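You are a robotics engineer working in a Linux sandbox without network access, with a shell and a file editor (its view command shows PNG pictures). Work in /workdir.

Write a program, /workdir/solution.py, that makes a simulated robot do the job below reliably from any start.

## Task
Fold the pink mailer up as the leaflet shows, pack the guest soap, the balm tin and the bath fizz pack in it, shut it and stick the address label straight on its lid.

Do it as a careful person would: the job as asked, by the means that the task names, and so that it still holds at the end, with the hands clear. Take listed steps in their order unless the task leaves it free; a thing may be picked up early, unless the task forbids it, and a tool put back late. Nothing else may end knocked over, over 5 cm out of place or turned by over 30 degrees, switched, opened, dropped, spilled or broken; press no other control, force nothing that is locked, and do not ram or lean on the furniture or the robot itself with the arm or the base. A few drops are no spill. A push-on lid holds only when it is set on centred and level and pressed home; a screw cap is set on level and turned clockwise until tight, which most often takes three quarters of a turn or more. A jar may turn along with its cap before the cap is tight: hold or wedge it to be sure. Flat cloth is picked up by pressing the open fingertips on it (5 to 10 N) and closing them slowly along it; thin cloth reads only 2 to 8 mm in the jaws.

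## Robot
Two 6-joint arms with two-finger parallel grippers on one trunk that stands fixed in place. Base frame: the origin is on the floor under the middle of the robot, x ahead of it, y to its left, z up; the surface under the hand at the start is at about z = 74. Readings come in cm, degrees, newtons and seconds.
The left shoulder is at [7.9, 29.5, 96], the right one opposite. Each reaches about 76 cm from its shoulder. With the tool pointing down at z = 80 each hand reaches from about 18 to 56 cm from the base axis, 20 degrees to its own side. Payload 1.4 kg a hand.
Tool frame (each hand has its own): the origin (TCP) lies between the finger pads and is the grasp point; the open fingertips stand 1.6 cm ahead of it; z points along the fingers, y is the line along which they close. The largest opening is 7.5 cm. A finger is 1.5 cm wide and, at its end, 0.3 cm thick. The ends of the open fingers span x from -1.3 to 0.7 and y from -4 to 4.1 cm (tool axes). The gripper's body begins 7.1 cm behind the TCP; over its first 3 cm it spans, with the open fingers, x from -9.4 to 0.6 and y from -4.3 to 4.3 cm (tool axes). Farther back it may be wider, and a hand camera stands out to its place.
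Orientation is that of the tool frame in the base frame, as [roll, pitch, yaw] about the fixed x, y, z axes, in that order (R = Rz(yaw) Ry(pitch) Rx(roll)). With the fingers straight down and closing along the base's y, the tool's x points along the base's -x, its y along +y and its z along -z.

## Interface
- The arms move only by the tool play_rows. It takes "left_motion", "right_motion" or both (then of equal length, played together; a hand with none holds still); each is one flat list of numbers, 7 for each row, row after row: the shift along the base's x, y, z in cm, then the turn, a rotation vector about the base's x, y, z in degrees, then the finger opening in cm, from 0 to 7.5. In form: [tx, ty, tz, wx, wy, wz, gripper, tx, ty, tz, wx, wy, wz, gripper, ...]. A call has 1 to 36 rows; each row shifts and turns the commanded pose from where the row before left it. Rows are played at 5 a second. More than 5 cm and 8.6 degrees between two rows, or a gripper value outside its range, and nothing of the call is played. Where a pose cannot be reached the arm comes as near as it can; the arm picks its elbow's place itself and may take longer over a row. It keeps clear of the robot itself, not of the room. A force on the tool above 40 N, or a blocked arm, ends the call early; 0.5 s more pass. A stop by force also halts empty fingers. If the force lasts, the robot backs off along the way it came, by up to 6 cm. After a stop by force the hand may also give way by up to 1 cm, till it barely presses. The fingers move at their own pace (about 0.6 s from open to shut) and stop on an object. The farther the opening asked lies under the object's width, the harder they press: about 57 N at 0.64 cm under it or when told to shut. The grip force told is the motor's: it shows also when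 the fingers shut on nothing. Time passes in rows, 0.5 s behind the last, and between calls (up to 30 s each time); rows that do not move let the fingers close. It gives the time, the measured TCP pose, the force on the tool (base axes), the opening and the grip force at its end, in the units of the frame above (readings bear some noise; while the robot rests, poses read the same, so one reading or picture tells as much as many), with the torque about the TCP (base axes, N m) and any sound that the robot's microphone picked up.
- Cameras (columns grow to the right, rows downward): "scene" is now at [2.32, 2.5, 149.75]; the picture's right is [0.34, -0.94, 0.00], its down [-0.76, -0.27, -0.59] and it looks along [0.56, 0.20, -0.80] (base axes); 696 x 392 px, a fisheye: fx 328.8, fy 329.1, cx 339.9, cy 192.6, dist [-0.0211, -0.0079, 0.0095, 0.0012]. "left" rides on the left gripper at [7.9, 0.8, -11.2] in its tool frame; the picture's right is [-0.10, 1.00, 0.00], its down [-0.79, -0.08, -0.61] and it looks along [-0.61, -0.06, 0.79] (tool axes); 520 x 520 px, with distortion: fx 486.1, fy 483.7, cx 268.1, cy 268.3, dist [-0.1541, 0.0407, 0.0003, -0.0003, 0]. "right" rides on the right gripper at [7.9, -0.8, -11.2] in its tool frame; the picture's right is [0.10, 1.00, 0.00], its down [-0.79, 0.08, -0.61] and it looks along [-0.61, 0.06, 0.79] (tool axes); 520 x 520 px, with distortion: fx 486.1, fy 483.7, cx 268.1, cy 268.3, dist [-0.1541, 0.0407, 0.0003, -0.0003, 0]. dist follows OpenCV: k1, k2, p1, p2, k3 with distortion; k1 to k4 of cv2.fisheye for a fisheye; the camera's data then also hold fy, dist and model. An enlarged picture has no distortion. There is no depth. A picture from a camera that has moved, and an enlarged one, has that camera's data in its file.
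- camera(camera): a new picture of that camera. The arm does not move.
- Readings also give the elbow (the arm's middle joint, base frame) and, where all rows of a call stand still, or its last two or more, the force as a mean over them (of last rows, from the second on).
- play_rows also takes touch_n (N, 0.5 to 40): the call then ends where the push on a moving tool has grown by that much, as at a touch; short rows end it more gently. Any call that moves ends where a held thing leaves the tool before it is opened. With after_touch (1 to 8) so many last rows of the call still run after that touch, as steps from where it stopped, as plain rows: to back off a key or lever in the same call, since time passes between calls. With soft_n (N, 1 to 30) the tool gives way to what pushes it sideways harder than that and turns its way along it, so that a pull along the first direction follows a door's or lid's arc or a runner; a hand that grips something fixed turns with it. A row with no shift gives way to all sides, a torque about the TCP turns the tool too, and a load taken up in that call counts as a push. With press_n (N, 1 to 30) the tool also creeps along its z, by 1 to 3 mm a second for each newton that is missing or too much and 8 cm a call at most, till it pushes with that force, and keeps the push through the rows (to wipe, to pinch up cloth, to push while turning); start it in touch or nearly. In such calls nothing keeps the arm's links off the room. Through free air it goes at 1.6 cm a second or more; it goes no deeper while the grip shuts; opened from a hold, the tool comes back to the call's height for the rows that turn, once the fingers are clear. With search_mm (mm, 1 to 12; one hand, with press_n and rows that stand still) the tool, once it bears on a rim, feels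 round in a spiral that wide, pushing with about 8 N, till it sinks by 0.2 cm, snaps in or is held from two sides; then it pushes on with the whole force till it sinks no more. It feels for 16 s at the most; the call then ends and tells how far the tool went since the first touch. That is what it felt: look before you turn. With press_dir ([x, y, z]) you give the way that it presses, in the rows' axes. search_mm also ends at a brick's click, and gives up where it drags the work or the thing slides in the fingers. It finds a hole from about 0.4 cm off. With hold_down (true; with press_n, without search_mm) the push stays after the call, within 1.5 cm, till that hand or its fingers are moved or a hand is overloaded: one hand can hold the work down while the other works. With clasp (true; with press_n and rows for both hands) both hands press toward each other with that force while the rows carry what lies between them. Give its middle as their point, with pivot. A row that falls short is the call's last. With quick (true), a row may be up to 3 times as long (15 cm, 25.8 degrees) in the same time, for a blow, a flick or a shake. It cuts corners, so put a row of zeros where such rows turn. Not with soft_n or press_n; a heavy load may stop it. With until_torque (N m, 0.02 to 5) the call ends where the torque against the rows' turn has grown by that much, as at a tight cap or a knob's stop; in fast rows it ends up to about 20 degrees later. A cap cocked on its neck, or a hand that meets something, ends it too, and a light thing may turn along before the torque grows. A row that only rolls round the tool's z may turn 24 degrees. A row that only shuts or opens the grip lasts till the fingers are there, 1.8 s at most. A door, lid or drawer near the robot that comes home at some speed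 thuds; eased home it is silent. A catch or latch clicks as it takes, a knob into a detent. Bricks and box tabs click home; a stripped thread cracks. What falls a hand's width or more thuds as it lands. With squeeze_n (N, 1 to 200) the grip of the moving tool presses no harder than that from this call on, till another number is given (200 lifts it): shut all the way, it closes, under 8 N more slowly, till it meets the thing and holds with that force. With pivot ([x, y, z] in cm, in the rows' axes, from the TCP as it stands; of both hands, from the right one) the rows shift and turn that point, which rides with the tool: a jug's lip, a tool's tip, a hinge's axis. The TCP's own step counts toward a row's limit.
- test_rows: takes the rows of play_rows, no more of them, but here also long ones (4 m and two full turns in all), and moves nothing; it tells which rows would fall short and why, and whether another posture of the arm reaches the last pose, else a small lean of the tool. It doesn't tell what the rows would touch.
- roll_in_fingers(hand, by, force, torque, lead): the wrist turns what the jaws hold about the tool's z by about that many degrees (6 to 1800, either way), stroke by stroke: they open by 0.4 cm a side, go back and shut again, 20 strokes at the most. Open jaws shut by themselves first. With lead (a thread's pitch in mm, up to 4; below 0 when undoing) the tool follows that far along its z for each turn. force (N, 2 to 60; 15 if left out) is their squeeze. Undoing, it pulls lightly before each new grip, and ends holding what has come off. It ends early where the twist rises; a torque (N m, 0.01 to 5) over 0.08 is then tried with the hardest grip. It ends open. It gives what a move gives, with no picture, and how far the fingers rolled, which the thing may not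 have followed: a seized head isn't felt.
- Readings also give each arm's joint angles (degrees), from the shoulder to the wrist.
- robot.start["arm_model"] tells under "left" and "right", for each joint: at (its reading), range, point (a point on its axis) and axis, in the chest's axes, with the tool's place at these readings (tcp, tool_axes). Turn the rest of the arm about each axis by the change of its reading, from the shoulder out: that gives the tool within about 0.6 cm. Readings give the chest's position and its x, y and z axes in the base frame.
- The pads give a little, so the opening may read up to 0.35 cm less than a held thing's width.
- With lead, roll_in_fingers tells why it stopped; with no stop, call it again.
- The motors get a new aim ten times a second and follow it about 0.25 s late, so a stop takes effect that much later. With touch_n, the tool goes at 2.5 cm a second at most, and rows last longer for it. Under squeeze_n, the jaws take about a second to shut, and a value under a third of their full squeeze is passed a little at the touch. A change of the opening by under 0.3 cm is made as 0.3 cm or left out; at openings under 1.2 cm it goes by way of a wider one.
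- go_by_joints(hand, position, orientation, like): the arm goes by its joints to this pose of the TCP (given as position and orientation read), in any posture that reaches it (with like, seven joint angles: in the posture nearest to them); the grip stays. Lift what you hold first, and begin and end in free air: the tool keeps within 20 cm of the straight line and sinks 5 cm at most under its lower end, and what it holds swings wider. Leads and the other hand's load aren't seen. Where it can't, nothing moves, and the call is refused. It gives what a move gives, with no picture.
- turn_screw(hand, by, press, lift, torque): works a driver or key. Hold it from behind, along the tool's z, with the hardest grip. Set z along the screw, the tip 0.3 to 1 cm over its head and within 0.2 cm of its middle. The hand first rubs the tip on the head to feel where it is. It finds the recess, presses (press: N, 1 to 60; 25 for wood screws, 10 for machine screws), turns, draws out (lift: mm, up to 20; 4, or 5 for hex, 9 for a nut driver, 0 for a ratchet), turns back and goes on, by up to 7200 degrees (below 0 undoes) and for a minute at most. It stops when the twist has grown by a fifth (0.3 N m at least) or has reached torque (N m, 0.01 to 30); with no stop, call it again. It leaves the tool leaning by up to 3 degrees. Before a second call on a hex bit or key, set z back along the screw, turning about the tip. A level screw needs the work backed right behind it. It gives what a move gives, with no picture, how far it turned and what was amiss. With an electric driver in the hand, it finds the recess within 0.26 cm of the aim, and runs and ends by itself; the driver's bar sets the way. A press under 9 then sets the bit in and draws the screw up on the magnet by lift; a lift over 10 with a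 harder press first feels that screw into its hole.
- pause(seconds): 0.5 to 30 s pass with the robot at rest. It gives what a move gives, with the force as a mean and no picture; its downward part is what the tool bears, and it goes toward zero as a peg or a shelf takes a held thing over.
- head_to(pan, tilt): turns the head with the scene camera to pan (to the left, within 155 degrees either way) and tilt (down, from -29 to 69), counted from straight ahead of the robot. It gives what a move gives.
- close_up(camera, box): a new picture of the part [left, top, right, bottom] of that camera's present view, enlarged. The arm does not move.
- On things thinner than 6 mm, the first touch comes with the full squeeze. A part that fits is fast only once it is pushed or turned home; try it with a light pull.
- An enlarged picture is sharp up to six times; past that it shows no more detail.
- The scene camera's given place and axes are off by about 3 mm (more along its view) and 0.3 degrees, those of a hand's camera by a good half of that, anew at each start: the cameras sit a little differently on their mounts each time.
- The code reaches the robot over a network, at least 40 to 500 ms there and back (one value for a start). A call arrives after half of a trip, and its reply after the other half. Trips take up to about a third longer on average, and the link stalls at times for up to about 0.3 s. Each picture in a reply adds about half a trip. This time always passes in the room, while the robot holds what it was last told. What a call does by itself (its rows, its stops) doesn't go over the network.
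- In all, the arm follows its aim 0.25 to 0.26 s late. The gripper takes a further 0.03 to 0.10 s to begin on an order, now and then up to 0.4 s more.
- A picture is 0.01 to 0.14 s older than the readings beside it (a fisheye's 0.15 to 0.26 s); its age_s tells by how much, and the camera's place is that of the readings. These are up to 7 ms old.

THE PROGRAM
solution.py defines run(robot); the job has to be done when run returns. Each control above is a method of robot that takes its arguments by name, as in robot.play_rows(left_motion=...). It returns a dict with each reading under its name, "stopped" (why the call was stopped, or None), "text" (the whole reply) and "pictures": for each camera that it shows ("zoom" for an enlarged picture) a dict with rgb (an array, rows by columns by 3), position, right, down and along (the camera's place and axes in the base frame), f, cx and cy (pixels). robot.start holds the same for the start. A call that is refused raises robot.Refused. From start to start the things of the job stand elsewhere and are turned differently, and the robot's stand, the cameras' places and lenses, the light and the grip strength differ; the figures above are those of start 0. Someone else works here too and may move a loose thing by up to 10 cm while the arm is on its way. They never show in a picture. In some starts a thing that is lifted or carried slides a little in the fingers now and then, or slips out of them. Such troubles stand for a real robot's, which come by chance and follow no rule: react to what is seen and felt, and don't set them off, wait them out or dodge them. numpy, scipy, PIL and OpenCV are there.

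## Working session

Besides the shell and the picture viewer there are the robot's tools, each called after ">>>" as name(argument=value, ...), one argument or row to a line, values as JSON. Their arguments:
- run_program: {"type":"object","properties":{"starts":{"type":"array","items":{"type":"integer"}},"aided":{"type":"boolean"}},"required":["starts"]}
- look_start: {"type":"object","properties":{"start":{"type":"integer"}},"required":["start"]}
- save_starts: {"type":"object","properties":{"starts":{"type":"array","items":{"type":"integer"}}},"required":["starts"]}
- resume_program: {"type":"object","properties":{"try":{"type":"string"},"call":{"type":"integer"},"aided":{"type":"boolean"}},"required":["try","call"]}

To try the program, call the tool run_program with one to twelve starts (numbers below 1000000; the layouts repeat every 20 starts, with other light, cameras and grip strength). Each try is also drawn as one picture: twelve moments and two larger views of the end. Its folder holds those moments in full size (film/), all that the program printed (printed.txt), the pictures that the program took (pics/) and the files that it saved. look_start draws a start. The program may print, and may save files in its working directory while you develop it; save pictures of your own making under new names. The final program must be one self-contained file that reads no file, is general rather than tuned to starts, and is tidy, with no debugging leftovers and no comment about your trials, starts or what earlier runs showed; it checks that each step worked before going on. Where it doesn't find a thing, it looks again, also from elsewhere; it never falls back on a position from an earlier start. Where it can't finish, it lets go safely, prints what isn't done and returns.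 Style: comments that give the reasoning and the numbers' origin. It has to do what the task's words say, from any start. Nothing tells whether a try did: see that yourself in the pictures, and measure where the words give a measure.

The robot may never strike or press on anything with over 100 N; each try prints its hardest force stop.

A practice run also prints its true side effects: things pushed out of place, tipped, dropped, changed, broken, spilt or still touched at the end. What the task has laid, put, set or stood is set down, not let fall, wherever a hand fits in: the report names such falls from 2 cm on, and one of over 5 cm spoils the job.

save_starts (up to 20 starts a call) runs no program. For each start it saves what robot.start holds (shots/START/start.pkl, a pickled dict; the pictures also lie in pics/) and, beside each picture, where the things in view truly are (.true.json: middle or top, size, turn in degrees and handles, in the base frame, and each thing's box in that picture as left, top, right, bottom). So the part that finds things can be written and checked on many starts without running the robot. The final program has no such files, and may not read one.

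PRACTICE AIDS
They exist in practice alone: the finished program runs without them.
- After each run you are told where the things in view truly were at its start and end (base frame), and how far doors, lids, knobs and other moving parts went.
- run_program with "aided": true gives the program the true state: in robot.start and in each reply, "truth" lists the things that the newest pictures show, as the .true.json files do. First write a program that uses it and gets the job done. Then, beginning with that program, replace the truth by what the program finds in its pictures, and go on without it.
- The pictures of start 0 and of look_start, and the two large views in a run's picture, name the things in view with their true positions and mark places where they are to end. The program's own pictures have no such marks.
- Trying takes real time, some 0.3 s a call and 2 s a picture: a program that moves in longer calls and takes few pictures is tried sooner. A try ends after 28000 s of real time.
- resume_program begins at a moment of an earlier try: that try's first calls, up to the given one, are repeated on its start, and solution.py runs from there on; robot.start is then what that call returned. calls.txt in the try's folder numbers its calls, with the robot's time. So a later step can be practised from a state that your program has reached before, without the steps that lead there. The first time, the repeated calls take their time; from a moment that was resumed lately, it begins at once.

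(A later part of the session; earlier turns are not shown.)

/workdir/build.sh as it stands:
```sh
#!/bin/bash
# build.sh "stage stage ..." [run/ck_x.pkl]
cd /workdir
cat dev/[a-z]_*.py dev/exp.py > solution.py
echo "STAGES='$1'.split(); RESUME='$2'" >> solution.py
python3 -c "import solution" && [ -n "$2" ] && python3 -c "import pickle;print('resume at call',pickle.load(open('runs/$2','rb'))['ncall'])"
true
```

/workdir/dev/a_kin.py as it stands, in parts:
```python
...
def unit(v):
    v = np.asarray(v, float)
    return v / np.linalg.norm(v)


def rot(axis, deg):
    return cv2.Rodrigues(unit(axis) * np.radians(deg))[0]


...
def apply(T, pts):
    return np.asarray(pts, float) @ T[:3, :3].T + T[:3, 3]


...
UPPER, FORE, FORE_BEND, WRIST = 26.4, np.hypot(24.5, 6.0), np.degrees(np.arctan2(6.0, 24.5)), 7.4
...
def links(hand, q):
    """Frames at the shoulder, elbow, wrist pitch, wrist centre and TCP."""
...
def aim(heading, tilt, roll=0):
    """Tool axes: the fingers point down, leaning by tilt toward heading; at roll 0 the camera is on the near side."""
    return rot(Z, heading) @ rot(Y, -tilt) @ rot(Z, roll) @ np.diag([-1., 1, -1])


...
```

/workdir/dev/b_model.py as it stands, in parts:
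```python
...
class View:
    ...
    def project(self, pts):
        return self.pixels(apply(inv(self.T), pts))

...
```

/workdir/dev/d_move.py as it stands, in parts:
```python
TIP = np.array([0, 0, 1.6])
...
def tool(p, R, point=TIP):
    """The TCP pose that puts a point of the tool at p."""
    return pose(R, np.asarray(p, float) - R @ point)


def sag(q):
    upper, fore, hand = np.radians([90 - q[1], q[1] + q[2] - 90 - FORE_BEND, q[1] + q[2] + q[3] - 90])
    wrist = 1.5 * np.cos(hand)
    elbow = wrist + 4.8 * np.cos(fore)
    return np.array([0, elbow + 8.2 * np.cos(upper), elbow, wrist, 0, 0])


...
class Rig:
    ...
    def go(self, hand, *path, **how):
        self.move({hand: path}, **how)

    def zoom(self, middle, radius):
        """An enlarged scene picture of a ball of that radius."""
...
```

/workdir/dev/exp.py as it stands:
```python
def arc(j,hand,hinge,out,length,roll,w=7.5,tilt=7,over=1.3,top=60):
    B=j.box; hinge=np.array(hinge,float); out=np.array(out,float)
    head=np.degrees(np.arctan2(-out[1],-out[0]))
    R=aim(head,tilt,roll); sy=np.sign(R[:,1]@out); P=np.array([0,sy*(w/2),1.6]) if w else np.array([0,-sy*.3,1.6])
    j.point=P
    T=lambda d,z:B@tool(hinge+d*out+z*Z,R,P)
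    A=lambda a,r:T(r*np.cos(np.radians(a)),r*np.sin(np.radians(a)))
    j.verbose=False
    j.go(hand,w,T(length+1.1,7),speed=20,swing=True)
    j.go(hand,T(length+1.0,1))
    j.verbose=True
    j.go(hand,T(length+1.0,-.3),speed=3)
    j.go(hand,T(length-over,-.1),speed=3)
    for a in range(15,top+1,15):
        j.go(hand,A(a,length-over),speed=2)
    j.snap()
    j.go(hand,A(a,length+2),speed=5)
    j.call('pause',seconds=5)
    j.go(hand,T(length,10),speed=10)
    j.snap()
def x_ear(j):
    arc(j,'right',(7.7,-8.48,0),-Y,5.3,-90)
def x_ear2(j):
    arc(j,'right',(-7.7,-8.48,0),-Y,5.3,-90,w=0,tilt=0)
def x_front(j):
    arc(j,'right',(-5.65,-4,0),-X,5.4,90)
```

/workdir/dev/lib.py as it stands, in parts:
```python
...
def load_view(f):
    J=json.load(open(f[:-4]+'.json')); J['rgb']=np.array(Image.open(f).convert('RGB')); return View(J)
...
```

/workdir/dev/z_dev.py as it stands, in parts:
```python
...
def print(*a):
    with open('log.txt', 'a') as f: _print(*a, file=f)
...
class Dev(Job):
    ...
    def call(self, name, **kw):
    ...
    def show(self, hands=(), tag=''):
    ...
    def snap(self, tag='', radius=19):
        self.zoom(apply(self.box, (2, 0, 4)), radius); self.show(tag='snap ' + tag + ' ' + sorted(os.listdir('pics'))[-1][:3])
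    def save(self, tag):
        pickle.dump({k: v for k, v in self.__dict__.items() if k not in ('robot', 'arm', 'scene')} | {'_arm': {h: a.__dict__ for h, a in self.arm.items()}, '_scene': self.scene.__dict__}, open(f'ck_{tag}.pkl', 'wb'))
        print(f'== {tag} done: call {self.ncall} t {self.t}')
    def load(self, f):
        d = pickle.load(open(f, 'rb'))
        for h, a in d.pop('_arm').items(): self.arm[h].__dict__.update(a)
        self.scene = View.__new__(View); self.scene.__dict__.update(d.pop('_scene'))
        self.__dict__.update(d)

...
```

```bash
cd /workdir && ./L 6 3 440
```

```text
runs/014_start5
47 r[ 7.7 -14.7 0.1] e[-0. 0.1 0.4] box[-0.4 0.2 0.1] 0/0
48 r[ 7.8 -13.6 0.1] e[ 0.1 -1.2 0.2] box[-0.4 0.2 0.1] 0/0
49 r[ 7.7 -13.7 0.6] e[ 0. -1.3 -0.4] box[-0.4 0.2 0.1] 0/0 RBe=6
50 r[ 7.8 -13.5 1.3] e[ 0.1 -1.6 -0.7] box[-0.4 0.2 0.1] 0/0 RBe=14
51 r[ 7.8 -13.2 2.1] e[ 0.1 -1.9 -0.7] box[-0.4 0.2 0.1] 0/0 RBe=22
52 r[ 7.9 -11. 4. ] e[ 0.2 -0.5 0.5] box[-0.4 0.2 0.1] 0/0 RBe=13
53 snap 075 box[-0.4 0.2 0.1] 0/0 RBe=13
54 r[ 7.8 -12.2 6.3] e[ 0.1 -0. -0.1] box[-0.4 0.2 0.1] 0/0 RBe=13
56 r[ 7.7 -13.7 10. ] e[ 0. 0.1 -0. ] box[-0.4 0.2 0.1] 0/0 RBe=13
57 snap 080 box[-0.4 0.2 0.1] 0/0 RBe=13
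== x_ear done: call 57 t 144.0
60 r[ -7.9 -15. 0. ] e[-0.2 -0.2 0.3] box[-0.4 0.2 0.1] 0/0
61 r[ -8.1 -14. -0. ] e[-0.4 -1.6 0.1] box[-0.4 0.2 0.1] 0/0
62 r[ -7.3 -12.9 1.1] e[ 0.4 -0.6 0.1] box[-0.4 0.2 0.1] 0/0 RFe=1
63 r[ -7.3 -12.5 2. ] e[ 0.4 -0.6 -0. ] box[-0.4 0.2 0.1] 0/0 RFe=1
64 r[ -7.4 -12. 2.8] e[ 0.3 -0.7 -0.1] box[-0.4 0.2 0.1] 0/0 RFe=1
65 r[ -7.4 -11.1 3.4] e[ 0.3 -0.6 -0.1] box[-0.4 0.2 0.1] 0/0 RFe=1
66 snap 091 box[-0.4 0.2 0.1] 0/0 RFe=1
67 r[ -7.3 -12.5 6.3] e[ 0.4 -0.4 -0. ] box[-0.4 0.2 0.1] 0/0 RFe=1
69 r[ -7.4 -14.1 10.2] e[ 0.3 -0.3 0.2] box[-0.4 0.2 0.1] 0/0 RFe=1
70 snap 096 box[-0.4 0.2 0.1] 0/0 RFe=1
== x_ear2 done: call 70 t 171.5
73 r[-10.2 -3.8 5.1] e[1.9 0.2 5.4] box[-0.2 0.5 0.1] 0/0 RFe=1
   !! 74 ['stops so far: 1, the hardest at 41 N', 'stopped in row 2 (right hand): the force on the tool passed its limit at 41 N (the readings are from after the stop) (hand on the other arm); the commanded pose is now the measure
74 r[-9.9 -3.6 5.8] e[-0.2 0.4 5.9] box[-0.1 0.6 0.1] 0/0 RFe=1
~~^^^^^^^^^^
  File "solution.py", line 597, in x_front
    arc(j,'right',(-5.65,-4,0),-X,5.4,90)
    ~~~^^^^^^^^^^^^^^^^^^^^^^^^^^^^^^^^^^
  File "solution.py", line 584, in arc
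    j.go(hand,T(length-over,-.1),speed=3)
    ~~~~^^^^^^^^^^^^^^^^^^^^^^^^^^^^^^^^^
  File "solution.py", line 412, in go
    self.move({hand: path}, **how)
    ~~~~~~~~~^^^^^^^^^^^^^^^^^^^^^
  File "solution.py", line 409, in move
    raise Failed("a move was stopped: " + str(reply["stopped"]))
<run_path>.Failed: a move was stopped: stopped in row 2 (right hand): the force on the tool passed its limit at 41 N (the readings are from after the stop) (hand on the other arm); the commanded pose is now the measured one

75 snap fail 102 box[-0.1 0.6 0.1] 0/0 RFe=1
```

View /workdir/pics/m.png

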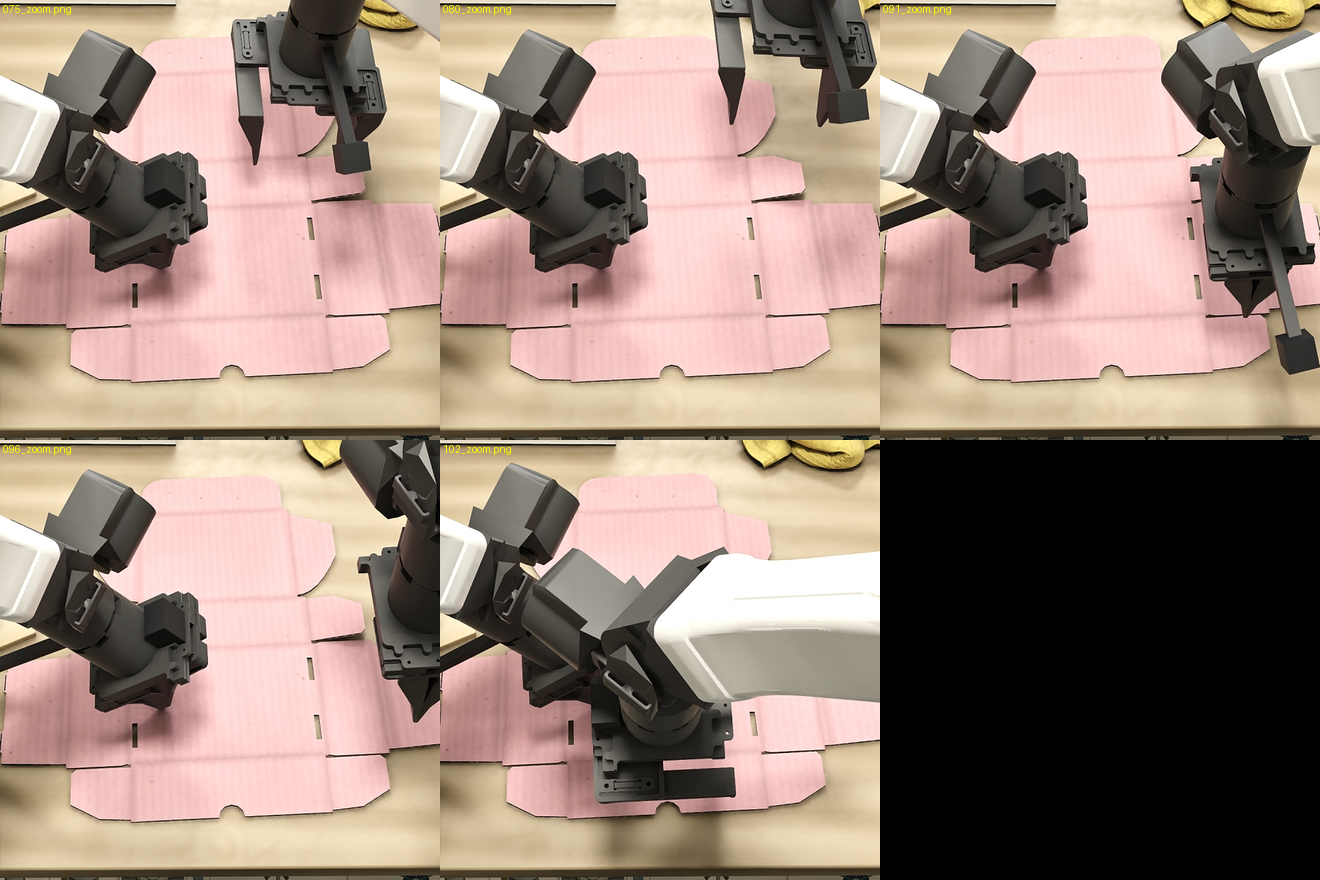

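```bash
cd /workdir && cat >> dev/exp.py <<'EOF'
def sweep(j,hand,hinge,out,length,R,angles,r=3.8,back=35):
    B=j.box; hinge=np.array(hinge,float); out=np.array(out,float); j.point=TIP
    T=lambda d,z:B@tool(hinge+d*out+z*Z,R)
    j.verbose=False
    j.go(hand,0,T(length+1.5,7),speed=20,swing=True)
    j.go(hand,T(length+1.5,.4))
    j.verbose=True
    A=lambda a:T(r*np.cos(np.radians(a))+.3*np.sin(np.radians(a)),.13+r*np.sin(np.radians(a))-.3*np.cos(np.radians(a)))
    j.go(hand,T(length-1.5,.8),A(30),speed=3)
    for a in angles:
        j.go(hand,*[A(x) for x in np.linspace(back,a,6)],speed=5,rest=3)
        j.go(hand,*[A(x) for x in np.linspace(a,back,6)],T(6,2),speed=5)
        j.call('pause',seconds=5); j.show(tag='pause')
    j.call('pause',seconds=30); j.show(tag='pause')
    j.go(hand,T(9,3),T(9,9),speed=10)
    j.snap()
def x_sw(j):
    sweep(j,'right',(7.7,-8.48,0),-Y,5.3,aim(90,25,-90),(60,90,110,130,150))
def x_side(j):
    arc(j,'right',(0,-8.83,0),-Y,11.2,-90,top=30)
def x_sw2(j):
    sweep(j,'right',(0,-8.83,0),-Y,11.2,aim(90,30,-90),(60,90,110,120))
EOF
./build.sh "x_sw x_side x_sw2" 014_start5/ck_x_ear.pkl
```

```text
resume at call 57
```

>>> resume_program(
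  try="014_start5",
  call=57,
  aided=true,
)

```text
start 5: the program ran to its end; ended at 366 s after 50 calls; force stops 0; side effects: gift box is still touched; picture: runs/015_start5/film.png
truly, at the start (base frame, cm): pink mailer middle [40.2, -1.0, 74.1], turned -87.0 degrees; guest soap middle [48.1, 23.7, 75.9], turned -64.0 degrees; pink mailer inside top [40.6, -1.0, 74.3], turned -87.0 degrees; balm tin middle [55.1, 27.2, 75.8], turned -64.0 degrees; bath fizz pack middle [62.1, 30.6, 76.0], turned -64.0 degrees; pink mailer right front ear middle [32.6, -12.3, 74.1], turned to -0.0 degrees (shut 90.0, open 0.0); pink mailer front wall middle [32.0, -1.4, 74.1], turned to 0.0 degrees (shut 90.0, open 0.0); pink mailer right outer wall middle [40.7, -12.5, 74.1], turned to -0.0 degrees (shut 90.0, open 0.0); pink mailer right wall top middle [40.9, -15.5, 74.1], turned to 0.0 degrees (shut 90.0, open 0.0); pink mailer right inner wall middle [41.0, -18.4, 74.1], turned to 0.0 degrees (shut 90.0, open 0.0); pink mailer left front ear middle [31.6, 9.6, 74.1], turned to -0.0 degrees (shut 90.0, open 0.0); pink mailer right back ear middle [48.9, -11.6, 74.1], turned to 0.0 degrees (shut 90.0, open 0.0); pink mailer left outer wall middle [39.7, 10.5, 74.1], turned to -0.0 degrees (shut 90.0, open 0.0); pink mailer back wall middle [48.5, -0.7, 74.1], turned to -0.0 degrees (shut 90.0, open 0.0); pink mailer left wall top middle [39.6, 13.5, 74.1], turned to 0.0 degrees (shut 90.0, open 0.0); pink mailer left inner wall middle [39.5, 16.4, 74.1], turned to 0.0 degrees (shut 90.0, open 0.0)
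truly, at the end (base frame, cm): pink mailer middle [40.3, -1.0, 74.1], turned -87.0 degrees; guest soap middle [48.1, 23.7, 75.9], turned -64.0 degrees; pink mailer inside top [40.7, -1.0, 74.3], turned -87.0 degrees; bath fizz pack middle [62.1, 30.6, 76.0], turned -64.0 degrees; address label middle [48.3, -43.4, 81.5], turned -80.0 degrees; pink mailer left outer wall middle [39.7, 10.5, 74.2], turned to 0.0 degrees (shut 90.0, open 0.0); pink mailer left wall top middle [39.6, 13.4, 74.2], turned to -0.0 degrees (shut 90.0, open 0.0); pink mailer left front ear middle [31.6, 9.5, 74.2], turned to 0.0 degrees (shut 90.0, open 0.0); pink mailer left back ear middle [47.9, 10.3, 74.2], turned to 0.0 degrees (shut 90.0, open 0.0); pink mailer front wall middle [32.1, -1.5, 74.2], turned to 0.0 degrees (shut 90.0, open 0.0); pink mailer right inner wall middle [41.2, -18.4, 74.2], turned to 0.1 degrees (shut 90.0, open 0.0); pink mailer back wall middle [48.6, -0.6, 74.2], turned to 0.0 degrees (shut 90.0, open 0.0); pink mailer left inner wall middle [39.4, 16.4, 74.2], turned to -0.0 degrees (shut 90.0, open 0.0); pink mailer right wall top middle [41.1, -15.5, 74.2], turned to -0.2 degrees (shut 90.0, open 0.0); pink mailer right outer wall middle [40.9, -12.5, 74.2], turned to 0.3 degrees (shut 90.0, open 0.0); pink mailer right back ear middle [49.0, -11.5, 74.8], turned to 15.3 degrees (shut 90.0, open 0.0)
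truly, parts that move: pink mailer right front ear turns from 90 (shut) to 0 (open) degrees: -0 at the start, -0 to -0 on the way, -0 at the end; pink mailer front wall turns from 90 (shut) to 0 (open) degrees: 0 at the start, 0 to 0 on the way, 0 at the end; pink mailer right outer wall turns from 90 (shut) to 0 (open) degrees: -0 at the start, -0 to 8.1 on the way, 0.3 at the end; pink mailer right wall top turns from 90 (shut) to 0 (open) degrees: 0 at the start, -0.2 to 4.6 on the way, -0.2 at the end; pink mailer right inner wall turns from 90 (shut) to 0 (open) degrees: 0 at the start, 0 to 4 on the way, 0.1 at the end; pink mailer left front ear turns from 90 (shut) to 0 (open) degrees: -0 at the start, -0 to -0 on the way, 0 at the end; pink mailer right back ear turns from 90 (shut) to 0 (open) degrees: 0 at the start, 0 to 42.1 on the way, 15.3 at the end; pink mailer left outer wall turns from 90 (shut) to 0 (open) degrees: -0 at the start, -0 to -0 on the way, 0 at the end
```

```bash
cd /workdir && ./L 4 4 340
```

```text
runs/015_start5
60 r[ 7.8 -13.4 1.3] e[ 0.1 -1.5 -0.5] box[-0.4 0.3 0.1] 0/0 RBe=20
61 r[ 7.9 -12.4 3. ] e[ 0.2 -1.7 -0.3] box[-0.4 0.3 0.1] 0/0 RBe=42
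62 r[ 7.4 -14.5 1.9] e[-0.3 -0. -0.1] box[-0.4 0.3 0.1] 0/0 RBe=19
63 pause box[-0.4 0.3 0.1] 0/0 RBe=19
64 r[ 7.5 -8.9 3.6] e[-0.2 -0.1 -0.4] box[-0.4 0.3 0.1] 0/0 RBe=18
65 r[ 7.2 -14.8 1.8] e[-0.5 -0.3 -0.2] box[-0.4 0.3 0.1] 0/0 RBe=18
66 pause box[-0.4 0.3 0.1] 0/0 RBe=18
67 r[ 8. -7.3 3.7] e[ 0.3 0.2 -0.1] box[-0.4 0.3 0.1] 0/0 RBe=18
68 r[ 7.2 -14.5 1.6] e[-0.5 0. -0.4] box[-0.4 0.3 0.1] 0/0 RBe=15
69 pause box[-0.4 0.3 0.1] 0/0 RBe=15
70 r[ 8. -6.3 3.5] e[0.3 0. 0.3] box[-0.4 0.3 0.1] 0/0 RBe=15
71 r[ 7.5 -14.4 1.9] e[-0.2 0.1 -0.1] box[-0.4 0.3 0.1] 0/0 RBe=15
72 pause box[-0.4 0.3 0.1] 0/0 RBe=15
73 r[ 7.8 -5.5 2.5] e[ 0.1 -0.2 0.2] box[-0.4 0.3 0.1] 0/0 RBe=15
74 r[ 7.3 -14.5 1.7] e[-0.4 -0.1 -0.3] box[-0.4 0.3 0.1] 0/0 RBe=15
75 pause box[-0.4 0.3 0.1] 0/0 RBe=15
76 pause box[-0.4 0.3 0.1] 0/0 RBe=15
77 r[ 7.7 -17.6 8.9] e[ 0. -0.1 -0.1] box[-0.4 0.3 0.1] 0/0 RBe=15
78 snap 109 box[-0.4 0.3 0.1] 0/0 RBe=15
== x_sw done: call 78 t 248.3
81 r[ -0.2 -21.2 0.1] e[-0.2 -0.2 0.4] box[-0.4 0.3 0.1] 0/0 RBe=15
82 r[ -0.2 -19.8 -0. ] e[-0.2 -1.1 0.1] box[-0.4 0.3 0.1] 0/0 RBe=15
83 r[ -0.2 -19.6 2.3] e[-0.2 -1.2 -0.3] box[-0.4 0.3 0.1] 0/0 RBe=15 Ri=4 Ro=8 Rt=5
84 r[ 0.2 -18.1 4.7] e[ 0.2 -0.7 -0.2] box[-0.4 0.3 0.1] 0/0 RBe=15
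85 snap 117 box[-0.4 0.3 0.1] 0/0 RBe=15
86 r[ -0.4 -20.8 6.2] e[-0.4 -0.5 -0.4] box[-0.4 0.3 0.1] 0/0
88 r[ 0.3 -20.5 10.2] e[ 0.3 -0.5 0.2] box[-0.4 0.3 0.1] 0/0 RBe=15
89 snap 121 box[-0.4 0.3 0.1] 0/0 RBe=15
== x_side done: call 89 t 272.8
92 r[ -0.7 -12.4 1.2] e[-0.7 -0.2 -0.6] box[-0.4 0.3 0.1] 0/0 RBe=15
93 r[ -0. -11.1 3.1] e[-0. -0.1 -0.2] box[-0.4 0.3 0.1] 0/0 RBe=15
94 r[ -0.5 -14.8 1.8] e[-0.5 -0. -0.2] box[-0.4 0.3 0.1] 0/0 RBe=15
95 pause box[-0.4 0.3 0.1] 0/0 RBe=15
96 r[-0.1 -9.3 3.9] e[-0.1 -0.1 0. ] box[-0.4 0.3 0.1] 0/0 RBe=15
97 r[ -0.2 -14.9 1.8] e[-0.2 -0. -0.2] box[-0.4 0.3 0.1] 0/0 RBe=15
98 pause box[-0.4 0.3 0.1] 0/0 RBe=15
99 r[ 0.1 -7.9 3.9] e[ 0.1 -0.1 0.1] box[-0.4 0.3 0.1] 0/0 RBe=15
100 r[ -0.5 -14.8 1.7] e[-0.5 0.1 -0.3] box[-0.4 0.3 0.1] 0/0 RBe=15
101 pause box[-0.4 0.3 0.1] 0/0 RBe=15
102 r[-0. -7.4 3.5] e[-0. -0.2 -0.1] box[-0.4 0.3 0.1] 0/0 RBe=15
103 r[ -0.3 -14.9 1.8] e[-0.3 -0.1 -0.2] box[-0.4 0.3 0.1] 0/0 RBe=15
104 pause box[-0.4 0.3 0.1] 0/0 RBe=15
105 pause box[-0.4 0.3 0.1] 0/0 RBe=15
106 r[ 0.3 -18. 9.1] e[ 0.3 -0.1 0.1] box[-0.4 0.3 0.1] 0/0 RBe=15
107 snap 144 box[-0.4 0.3 0.1] 0/0 RBe=15
== x_sw2 done: call 107 t 365.4
```

View /workdir/pics/m.png

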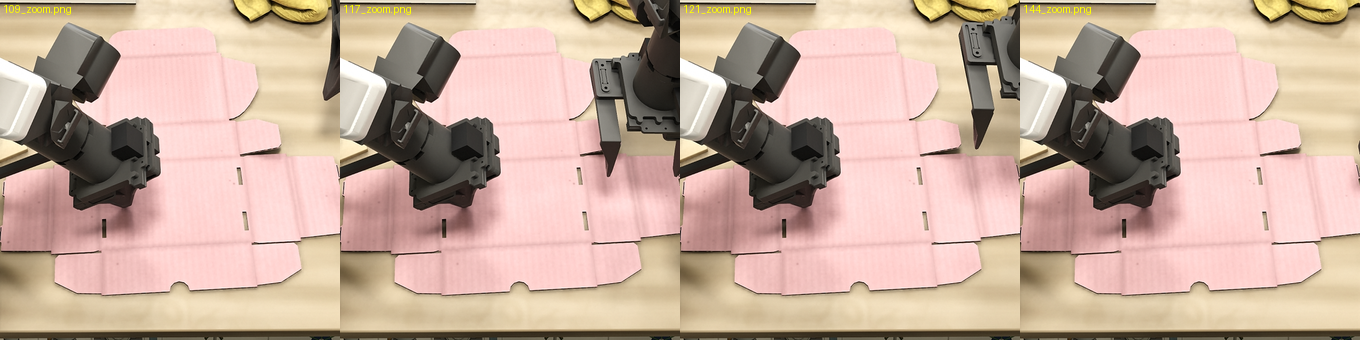

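```bash
cd /workdir && cat >> dev/exp.py <<'EOF'
def sweep(j,hand,hinge,out,length,R,angles,r=3.6,back=12):
    B=j.box; hinge=np.array(hinge,float); out=np.array(out,float); j.point=TIP
    T=lambda d,z:B@tool(hinge+d*out+z*Z,R)
    j.verbose=False
    j.go(hand,0,T(length+1.5,7),speed=20,swing=True)
    j.go(hand,T(length+1.5,.4))
    j.verbose=True
    A=lambda a:T(r*np.cos(np.radians(a)),.13+r*np.sin(np.radians(a)))
    j.go(hand,T(length-1.5,.5),speed=3)
    j.go(hand,A(back),speed=3)
    for a in angles:
        j.go(hand,*[A(x) for x in np.linspace(back,a,9)],speed=5,rest=3)
        j.go(hand,*[A(x) for x in np.linspace(a,back,9)],speed=8)
    j.call('pause',seconds=30); j.show(tag='pause')
    j.go(hand,T(length+2,1),T(length+3,9),speed=10)
    j.snap()
def x_sw(j):
    sweep(j,'right',(7.7,-8.48,0),-Y,5.3,aim(90,55,-90),(60,90,110,130,150,170))
def x_side(j):
    arc(j,'right',(0,-14.5,0),-Y,5.5,-90,top=60)
def x_sw2(j):
    sweep(j,'right',(0,-8.83,0),-Y,11.2,aim(90,55,-90),(60,90,110,120))
EOF
./build.sh "x_sw x_side x_sw2" 014_start5/ck_x_ear.pkl
```

```text
resume at call 57
```

>>> resume_program(
  try="014_start5",
  call=57,
  aided=true,
)

```text
start 5: the program ran to its end; ended at 327 s after 47 calls; force stops 0; side effects: gift box is still touched; picture: runs/016_start5/film.png
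truly, at the start (base frame, cm): pink mailer middle [40.2, -1.0, 74.1], turned -87.0 degrees; guest soap middle [48.1, 23.7, 75.9], turned -64.0 degrees; pink mailer inside top [40.6, -1.0, 74.3], turned -87.0 degrees; balm tin middle [55.1, 27.2, 75.8], turned -64.0 degrees; bath fizz pack middle [62.1, 30.6, 76.0], turned -64.0 degrees; pink mailer right front ear middle [32.6, -12.3, 74.1], turned to -0.0 degrees (shut 90.0, open 0.0); pink mailer front wall middle [32.0, -1.4, 74.1], turned to 0.0 degrees (shut 90.0, open 0.0); pink mailer right outer wall middle [40.7, -12.5, 74.1], turned to -0.0 degrees (shut 90.0, open 0.0); pink mailer right wall top middle [40.9, -15.5, 74.1], turned to 0.0 degrees (shut 90.0, open 0.0); pink mailer right inner wall middle [41.0, -18.4, 74.1], turned to 0.0 degrees (shut 90.0, open 0.0); pink mailer left front ear middle [31.6, 9.6, 74.1], turned to -0.0 degrees (shut 90.0, open 0.0); pink mailer right back ear middle [48.9, -11.6, 74.1], turned to 0.0 degrees (shut 90.0, open 0.0); pink mailer left outer wall middle [39.7, 10.5, 74.1], turned to -0.0 degrees (shut 90.0, open 0.0); pink mailer back wall middle [48.5, -0.7, 74.1], turned to -0.0 degrees (shut 90.0, open 0.0); pink mailer left wall top middle [39.6, 13.5, 74.1], turned to 0.0 degrees (shut 90.0, open 0.0); pink mailer left inner wall middle [39.5, 16.4, 74.1], turned to 0.0 degrees (shut 90.0, open 0.0)
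truly, at the end (base frame, cm): pink mailer middle [40.3, -1.0, 74.1], turned -87.0 degrees; guest soap middle [48.1, 23.7, 75.9], turned -64.0 degrees; pink mailer inside top [40.7, -1.0, 74.3], turned -87.0 degrees; balm tin middle [55.1, 27.2, 75.8], turned -64.0 degrees; bath fizz pack middle [62.1, 30.6, 76.0], turned -64.0 degrees; address label middle [48.3, -43.4, 81.5], turned -80.0 degrees; pink mailer left outer wall middle [39.8, 10.4, 74.2], turned to 0.0 degrees (shut 90.0, open 0.0); pink mailer left wall top middle [39.6, 13.4, 74.2], turned to -0.0 degrees (shut 90.0, open 0.0); pink mailer left front ear middle [31.6, 9.5, 74.2], turned to 0.0 degrees (shut 90.0, open 0.0); pink mailer left back ear middle [47.9, 10.3, 74.2], turned to 0.0 degrees (shut 90.0, open 0.0); pink mailer front wall middle [32.0, -1.4, 74.2], turned to 0.0 degrees (shut 90.0, open 0.0); pink mailer back wall middle [48.6, -0.7, 74.2], turned to 0.0 degrees (shut 90.0, open 0.0); pink mailer left inner wall middle [39.5, 16.4, 74.2], turned to -0.0 degrees (shut 90.0, open 0.0); pink mailer right inner wall middle [41.1, -18.4, 74.2], turned to 0.1 degrees (shut 90.0, open 0.0); pink mailer right wall top middle [41.0, -15.5, 74.2], turned to -0.1 degrees (shut 90.0, open 0.0); pink mailer right outer wall middle [40.8, -12.5, 74.2], turned to 0.0 degrees (shut 90.0, open 0.0)
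truly, parts that move: pink mailer right front ear turns from 90 (shut) to 0 (open) degrees: -0 at the start, -0 to -0 on the way, -0 at the end; pink mailer front wall turns from 90 (shut) to 0 (open) degrees: 0 at the start, 0 to 0 on the way, 0 at the end; pink mailer right outer wall turns from 90 (shut) to 0 (open) degrees: -0 at the start, -0 to 10.1 on the way, 0 at the end; pink mailer right wall top turns from 90 (shut) to 0 (open) degrees: 0 at the start, -0.3 to 10.5 on the way, -0.1 at the end; pink mailer right inner wall turns from 90 (shut) to 0 (open) degrees: 0 at the start, -0.2 to 9.7 on the way, 0.1 at the end; pink mailer left front ear turns from 90 (shut) to 0 (open) degrees: -0 at the start, -0 to -0 on the way, 0 at the end; pink mailer right back ear turns from 90 (shut) to 0 (open) degrees: 0 at the start, 0 to 170.2 on the way, 92.1 at the end; pink mailer left outer wall turns from 90 (shut) to 0 (open) degrees: -0 at the start, -0 to -0 on the way, 0 at the end
```

```bash
cd /workdir && ./L 4 4 340
```

```text
runs/016_start5
60 r[ 7.5 -12.6 0.1] e[-0.2 -0.4 -0.4] box[-0.4 0.2 0.1] 0/0 RBe=15
61 r[ 7.5 -12.4 0.3] e[-0.2 -0.4 -0.5] box[-0.4 0.2 0.1] 0/0 RBe=20
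62 r[ 7.6 -10.7 2.7] e[-0.1 -0.4 -0.6] box[-0.4 0.2 0.1] 0/0 RBe=54
63 r[ 7.6 -12. 1. ] e[-0.1 0. 0.2] box[-0.4 0.2 0.1] 0/0 RBe=30
64 r[ 7.5 -9. 3. ] e[-0.2 -0.5 -0.7] box[-0.4 0.2 0.1] 0/0 RBe=84
65 r[ 7.8 -11.9 1.1] e[0.1 0.1 0.2] box[-0.4 0.2 0.1] 0/0 RBe=43
66 r[ 7.7 -7.6 3. ] e[ 0. -0.4 -0.5] box[-0.4 0.2 0.1] 0/0 RBe=109
67 r[ 7.7 -12. 1. ] e[0. 0. 0.1] box[-0.4 0.2 0.1] 0/0 RBe=57
68 r[ 7.4 -6.6 2.7] e[-0.3 -0.4 -0.2] box[-0.4 0.2 0.1] 0/0 RBe=129
69 r[ 8. -11.9 1.1] e[0.3 0.1 0.2] box[-0.4 0.2 0.1] 0/0 RBe=68
70 r[ 7.7 -5.8 2. ] e[-0. -0.4 0.1] box[-0.4 0.2 0.1] 0/0 RBe=150
71 r[ 7.7 -11.9 1.1] e[-0. 0.1 0.2] box[-0.4 0.2 0.1] 0/0 RBe=80
72 r[ 7.8 -5.1 1. ] e[ 0.1 -0.2 0.2] box[-0.4 0.2 0.1] 0/0 RBe=170
73 r[ 8. -12. 1.] e[0.3 0. 0.1] box[-0.4 0.2 0.1] 0/0 RBe=92
74 pause box[-0.4 0.2 0.1] 0/0 RBe=92
75 r[ 7.7 -16.6 8.9] e[-0. 0.2 -0.1] box[-0.4 0.2 0.1] 0/0 RBe=92
76 snap 107 box[-0.4 0.2 0.1] 0/0 RBe=92
== x_sw done: call 76 t 228.0
79 r[ -0.3 -21.1 0.1] e[-0.3 -0.1 0.4] box[-0.4 0.2 0.1] 0/0 RBe=92
80 r[ -0.3 -19.8 -0. ] e[-0.3 -1.1 0.1] box[-0.4 0.2 0.1] 0/0 RBe=92
81 r[ -0.3 -19.8 0.9] e[-0.3 -1.2 -0.2] box[-0.4 0.2 0.1] 0/0 RBe=92 Ri=1 Ro=4 Rt=2
82 r[ -0.3 -19.6 1.9] e[-0.3 -1.5 -0.2] box[-0.4 0.2 0.1] 0/0 RBe=92 Ri=4 Ro=7 Rt=4
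83 r[ -0.3 -19.3 2.8] e[-0.3 -1.9 -0.1] box[-0.4 0.2 0.1] 0/0 RBe=92 Ri=6 Ro=9 Rt=7
84 r[ -0.3 -19. 3.7] e[-0.3 -2.4 0. ] box[-0.4 0.2 0.1] 0/0 RBe=92 Ri=10 Ro=10 Rt=10
85 snap 117 box[-0.4 0.2 0.1] 0/0 RBe=92 Ri=10 Ro=10 Rt=10
86 r[ 0.1 -18.6 6.4] e[ 0.1 -0.3 -0.1] box[-0.4 0.3 0.1] 0/0 RBe=92
88 r[ 0.3 -20.1 10.2] e[ 0.3 -0.1 0.2] box[-0.4 0.3 0.1] 0/0 RBe=92
89 snap 122 box[-0.4 0.3 0.1] 0/0 RBe=92
== x_side done: call 89 t 255.4
   !! 91 ['the right forearm leant on something, up to 21 N']
   !! 92 ['the right forearm leant on something, up to 16 N']
92 r[ 0.5 -18.8 1. ] e[ 0.5 -0.3 0.5] box[-0.4 0.3 0.1] 0/0 RBe=92
   !! 93 ['the right forearm leant on something, up to 4 N']
93 r[ -0.3 -12.4 0.7] e[-0.3 -0. -0.2] box[-0.4 0.3 0.1] 0/0 RBe=92
94 r[ -0.2 -10.7 3. ] e[-0.2 -0.1 -0.3] box[-0.4 0.3 0.1] 0/0 RBe=92
95 r[ 0.2 -12.3 0.9] e[0.2 0.1 0. ] box[-0.4 0.3 0.1] 0/0 RBe=92
96 r[-0.2 -8.9 3.5] e[-0.2 -0.1 -0.2] box[-0.4 0.3 0.1] 0/0 RBe=92
97 r[ 0.1 -12.4 0.8] e[ 0.1 -0. -0.1] box[-0.4 0.3 0.1] 0/0 RBe=92
98 r[-0.3 -7.7 3.3] e[-0.3 -0.1 -0.2] box[-0.4 0.3 0.1] 0/0 RBe=92
99 r[ 0.1 -12.4 0.8] e[ 0.1 -0. -0. ] box[-0.4 0.3 0.1] 0/0 RBe=92
100 r[-0. -7. 3.1] e[-0. -0. -0.2] box[-0.4 0.3 0.1] 0/0 RBe=92
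101 r[ 0.5 -12.2 0.9] e[ 0.5 0.1 -0. ] box[-0.4 0.3 0.1] 0/0 RBe=92
102 pause box[-0.4 0.3 0.1] 0/0 RBe=92
   !! 103 ['the right forearm leant on something, up to 11 N']
103 r[ -0.1 -23. 8.9] e[-0.1 0. -0.1] box[-0.4 0.3 0.1] 0/0 RBe=92
104 snap 140 box[-0.4 0.3 0.1] 0/0 RBe=92
== x_sw2 done: call 104 t 326.6
```

View /workdir/pics/m.png

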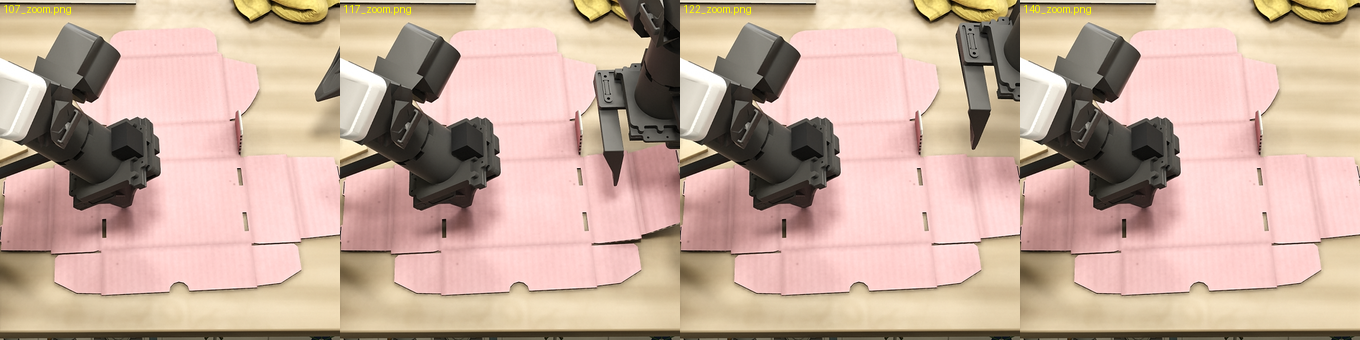

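```bash
cd /workdir
cat > dev/b_shape.py <<'EOF'


def block(xs, ys, zs):
    return np.array([(x, y, z) for x in xs for y in ys for z in zs], float)


def drum(a, b, radius):
    axis = unit(np.subtract(b, a))
    spoke = radius * unit(np.cross(axis, (0.1, 0.2, 0.3)))
    return np.array([end + rot(axis, deg) @ spoke for end in np.array([a, b]) for deg in range(0, 360, 45)])


def arm_parts(hand, q, width):
    """The arm as convex bodies (their corners in the base frame): the two fingers first."""
    shoulder, elbow, pitch, wrist, tcp = links(hand, q)
    finger = np.r_[block((-0.6, 0.6), (0, 0.3), [1.6]), block((-2.9, 0.6), (0, 0.7), [-0.9]), block((-6.3, 0.6), (0, 2.2), [-4.5])]
    slide = np.r_[block((-6.3, 0.6), (0, 2.2), [-4.5]), block((-9.7, 0.6), (0, 2.2), (-5.8, -8.2))]
    parts = [(part + (0, width / 2, 0)) * (1, s, 1) for part in (finger, slide) for s in (1, -1)]
    parts += [block((-9.4, 0.6), (-4.4, 4.4), (-7.1, -9.6)), drum((-4.4, 0, -9.6), (-4.4, 0, -19), 3.1),
              block((7.3, 10.2), (-2, 2), (-10.6, -13.8)), drum((8.5, 0, -13), (-1.5, 0, -12), 0.8)]
    return ([apply(tcp, part) for part in parts]
            + [apply(pitch, part) for part in (block((4.4, 10.4), (-3, 3), (3, 9.3)), drum((0, -3.6, 0), (0, 3.6, 0), 3.6), block((0, 7.4), (-2.5, 2.5), (0, 6)))]
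            + [apply(elbow, drum((4, 0, 6), (24.5, 0, 6), 3.2)), apply(elbow, block((-4, 8), (-4, 4), (-4, 9))),
               apply(shoulder, drum((0, 0, 0), (0, 0, UPPER), 3.5))])
EOF
cat dev/lib.py; cat > dev/t7.py <<'EOF'
from lib import *
import pickle,sys
from PIL import Image
out=[]
for run,ck,pic in (('014_start5','x_ear2','096'),('014_start5','x_ear','080'),('016_start5','x_sw2','140'),('010_start5','x_front',None)):
    import glob
    d=pickle.load(open(f'../runs/{run}/ck_{ck}.pkl','rb'))
    f=f'../runs/{run}/pics/{pic}_zoom.png' if pic else sorted(glob.glob(f'../runs/{run}/pics/*zoom.png'))[-1]
    v=load_view(f); im=v.rgb.astype(np.uint8).copy()
    for h,a in d['_arm'].items():
        q=a['q_read']+a['offset']+a['give']*sag(a['q_read'])
        for k,p in enumerate(arm_parts(h,q,a['width'])):
            cv2.polylines(im,[cv2.convexHull(v.project(p).astype(np.int32))],True,[(255,0,0),(0,255,0),(0,255,255),(255,255,0)][k%4],1)
    out.append(cv2.resize(im,(696,696)))
Image.fromarray(np.hstack([out[0],out[3]])).save('../pics/m.png')
EOF
./build.sh x; cd dev && python3 t7.py
```

```text
import glob
exec(''.join(open(f).read() for f in sorted(glob.glob('/workdir/dev/[a-y]_*.py'))))
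import pickle,sys,json,time
from PIL import Image
np.set_printoptions(precision=2,suppress=True,linewidth=200)
def load_view(f):
    J=json.load(open(f[:-4]+'.json')); J['rgb']=np.array(Image.open(f).convert('RGB')); return View(J)
def grid(ims,cols,out='/workdir/pics/m.png'):
    ims=[np.clip(i,0,255).astype('u1') for i in ims]
    while len(ims)%cols: ims.append(0*ims[0])
    Image.fromarray(np.vstack([np.hstack(ims[i:i+cols]) for i in range(0,len(ims),cols)])).save(out)
```

View /workdir/pics/m.png

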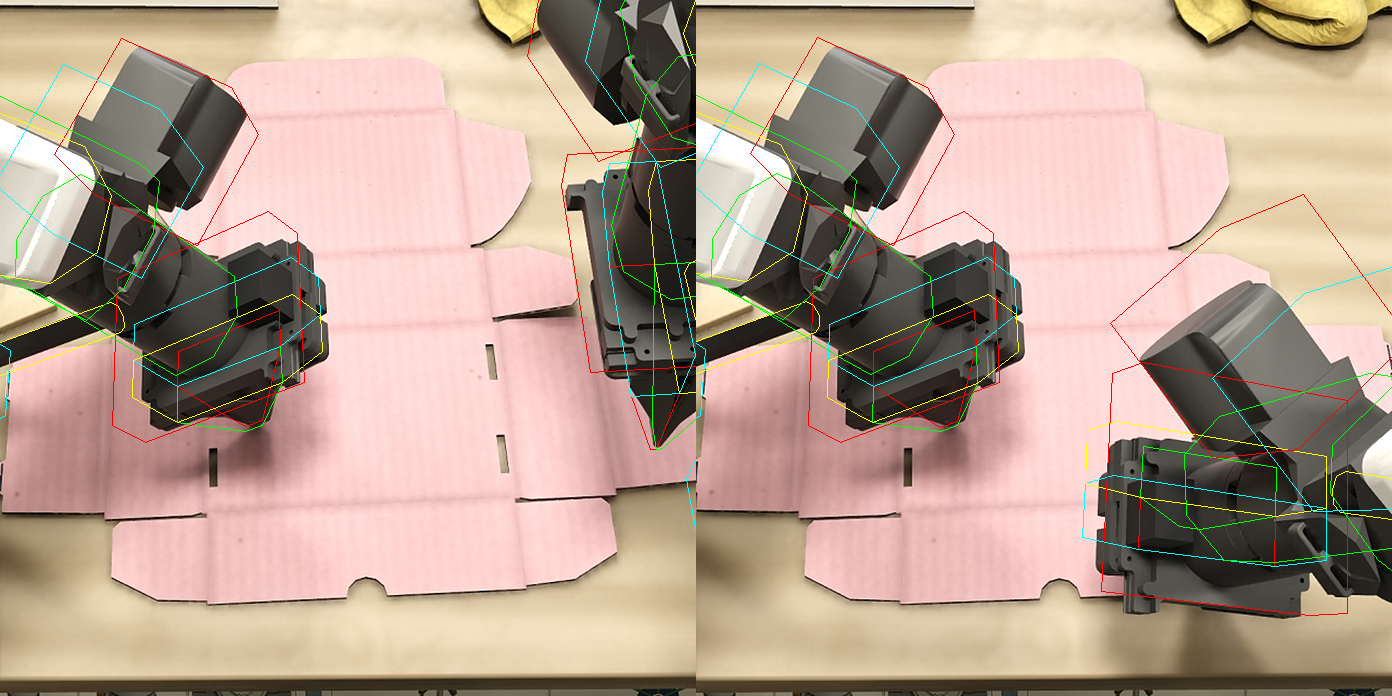

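View /workdir/pics/ortho.png

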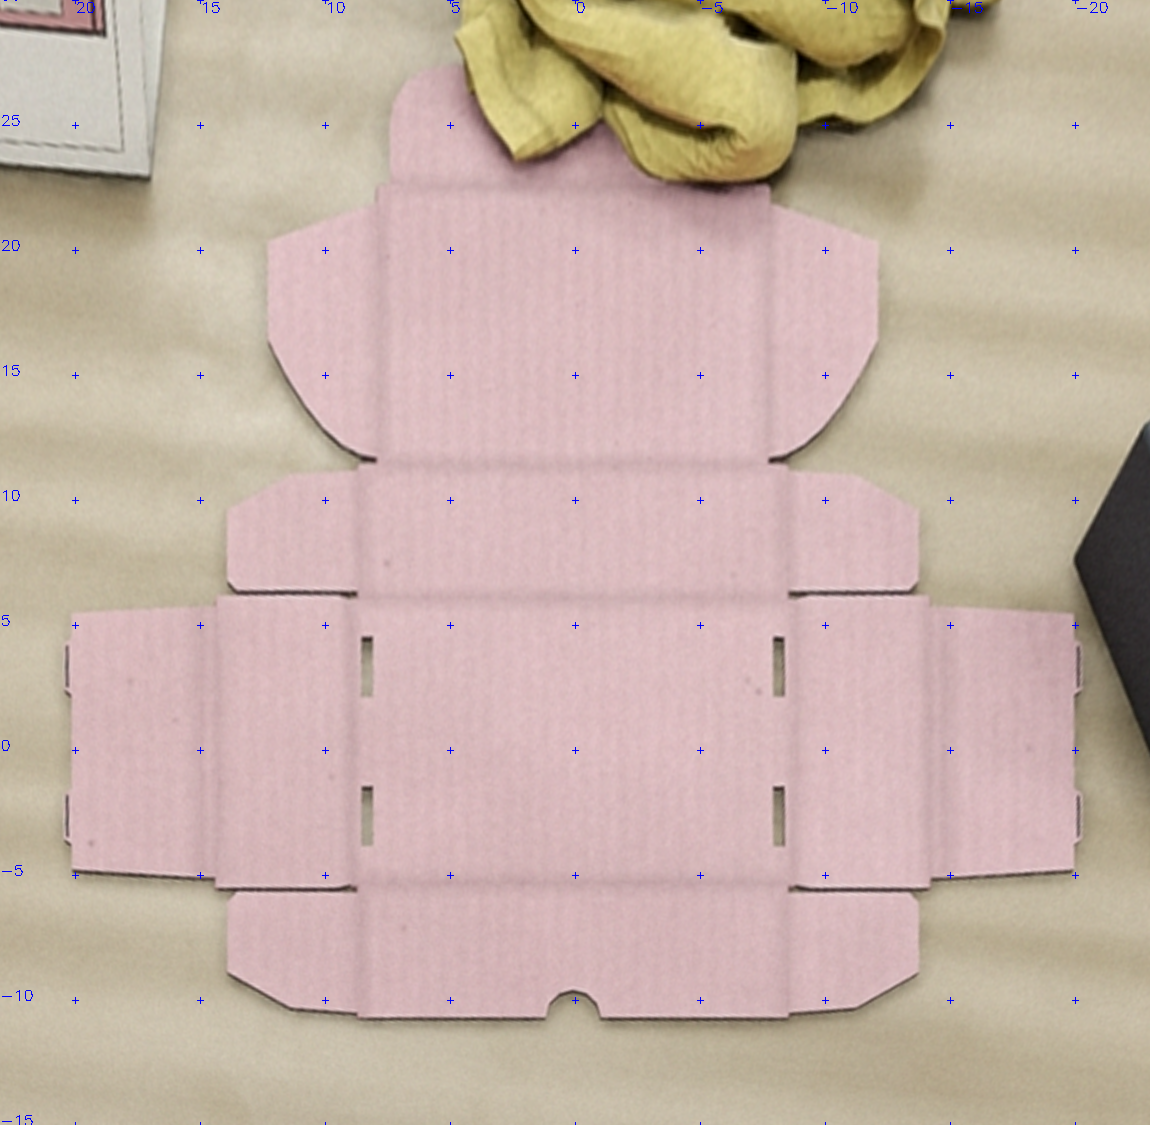

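```bash
cd /workdir && python3 -c "
import json,glob
for s in range(20):
    T={}
    for f in glob.glob(f'shots/{s}/pics/*.true.json'):
        for x in json.load(open(f))['things']: T[x['name']]=x
    g=lambda n:(f\"{T[n]['centre'][0]:5.1f} {T[n]['centre'][1]:5.1f} {T[n]['yaw']+90:4.0f}\" if n in T else ' '*16)
    print(f'{s:2d}','M',g('pink mailer'),'| tin',g('balm tin'),'| soap',g('guest soap'),'| fizz',g('bath fizz pack'),'| L',g('address label'))
"
```

```text
 0 M  34.4  -7.5   -2 | tin  45.1  35.5  -88 | soap  44.9  43.3  -88 | fizz  45.4  27.7  -88 | L  45.2 -35.6   12
 1 M  42.6  -5.9  -12 | tin  58.3  34.6   65 | soap  55.0  27.5   65 | fizz  61.6  41.7   65 | L  46.0 -42.4   37
 2 M  45.6  -5.5    3 | tin  51.6  33.3   -4 | soap  43.8  33.9   -4 | fizz  59.4  32.7   -4 | L  48.0 -34.3   25
 3 M  40.4   3.2   33 | tin  44.8  34.8   65 | soap  41.5  27.7   65 | fizz  48.1  41.9   65 | L  40.2 -42.4   21
 4 M  32.5 -13.1   30 | tin  45.3  30.4  202 | soap  52.5  33.3  202 | fizz  38.0  27.5  202 | L                 
 5 M  40.2  -1.0    3 | tin  55.1  27.2   26 | soap  48.1  23.7   26 | fizz  62.1  30.6   26 | L                 
 6 M  23.5   8.1   33 | tin  26.3  40.7  -60 | soap  22.4  47.4  -60 | fizz  30.3  34.0  -60 | L  23.6 -27.4  -25
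 7 M  26.9  -9.9   -7 | tin  36.9  28.3  230 | soap  41.9  34.3  230 | fizz  31.9  22.3  230 | L  35.5 -37.8   18
 8 M  39.9  10.6   11 | tin  38.5  45.9  196 | soap  46.0  48.1  197 | fizz  31.0  43.7  197 | L  37.1 -31.7   35
 9 M  37.9  -1.9   -8 | tin  48.8  26.4  147 | soap  55.3  22.2  147 | fizz  42.2  30.6  147 | L  35.3 -47.5   28
10 M  33.3   0.8  -27 | tin  50.5  32.8  183 | soap  58.3  33.1  183 | fizz  42.7  32.5  183 | L  38.2 -34.5   36
11 M  33.3   1.5   -5 | tin  51.6  29.7  -37 | soap  45.3  34.4  -37 | fizz  57.8  25.0  -37 | L  50.7 -42.9   12
12 M  28.5   4.5   -4 | tin  35.9  43.3  227 | soap  41.2  49.1  227 | fizz  30.7  37.6  227 | L  32.2 -29.0   20
13 M  45.2  -1.7  -45 | tin  44.3  29.5   12 | soap  36.7  27.8   12 | fizz  51.9  31.2   12 | L  44.4 -39.2  -15
14 M  32.1  -3.3   -4 | tin  52.5  22.0  214 | soap  58.9  26.4  214 | fizz  46.0  17.6  214 | L  44.8 -42.6   -3
15 M  36.5   9.5  -14 | tin  49.3  43.9  207 | soap  56.3  47.4  207 | fizz  42.3  40.4  207 | L  48.4 -28.3   27
16 M  28.2  -8.1    6 | tin  42.7  30.9  -14 | soap  35.1  32.8  -14 | fizz  50.3  29.0  -14 | L                 
17 M  35.4  -3.0  -12 | tin  44.9  30.6    9 | soap  37.2  29.3    9 | fizz  52.6  31.8    9 | L  41.2 -44.3  -30
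18 M  32.5  -9.6   26 | tin  40.3  25.7   49 | soap  35.2  19.8   49 | fizz  45.4  31.6   49 | L  42.5 -37.9  -29
19 M  41.0  -3.1  -20 | tin  55.9  32.2  209 | soap  62.8  35.9  209 | fizz  49.1  28.4  209 | L  44.6 -40.4   21
```

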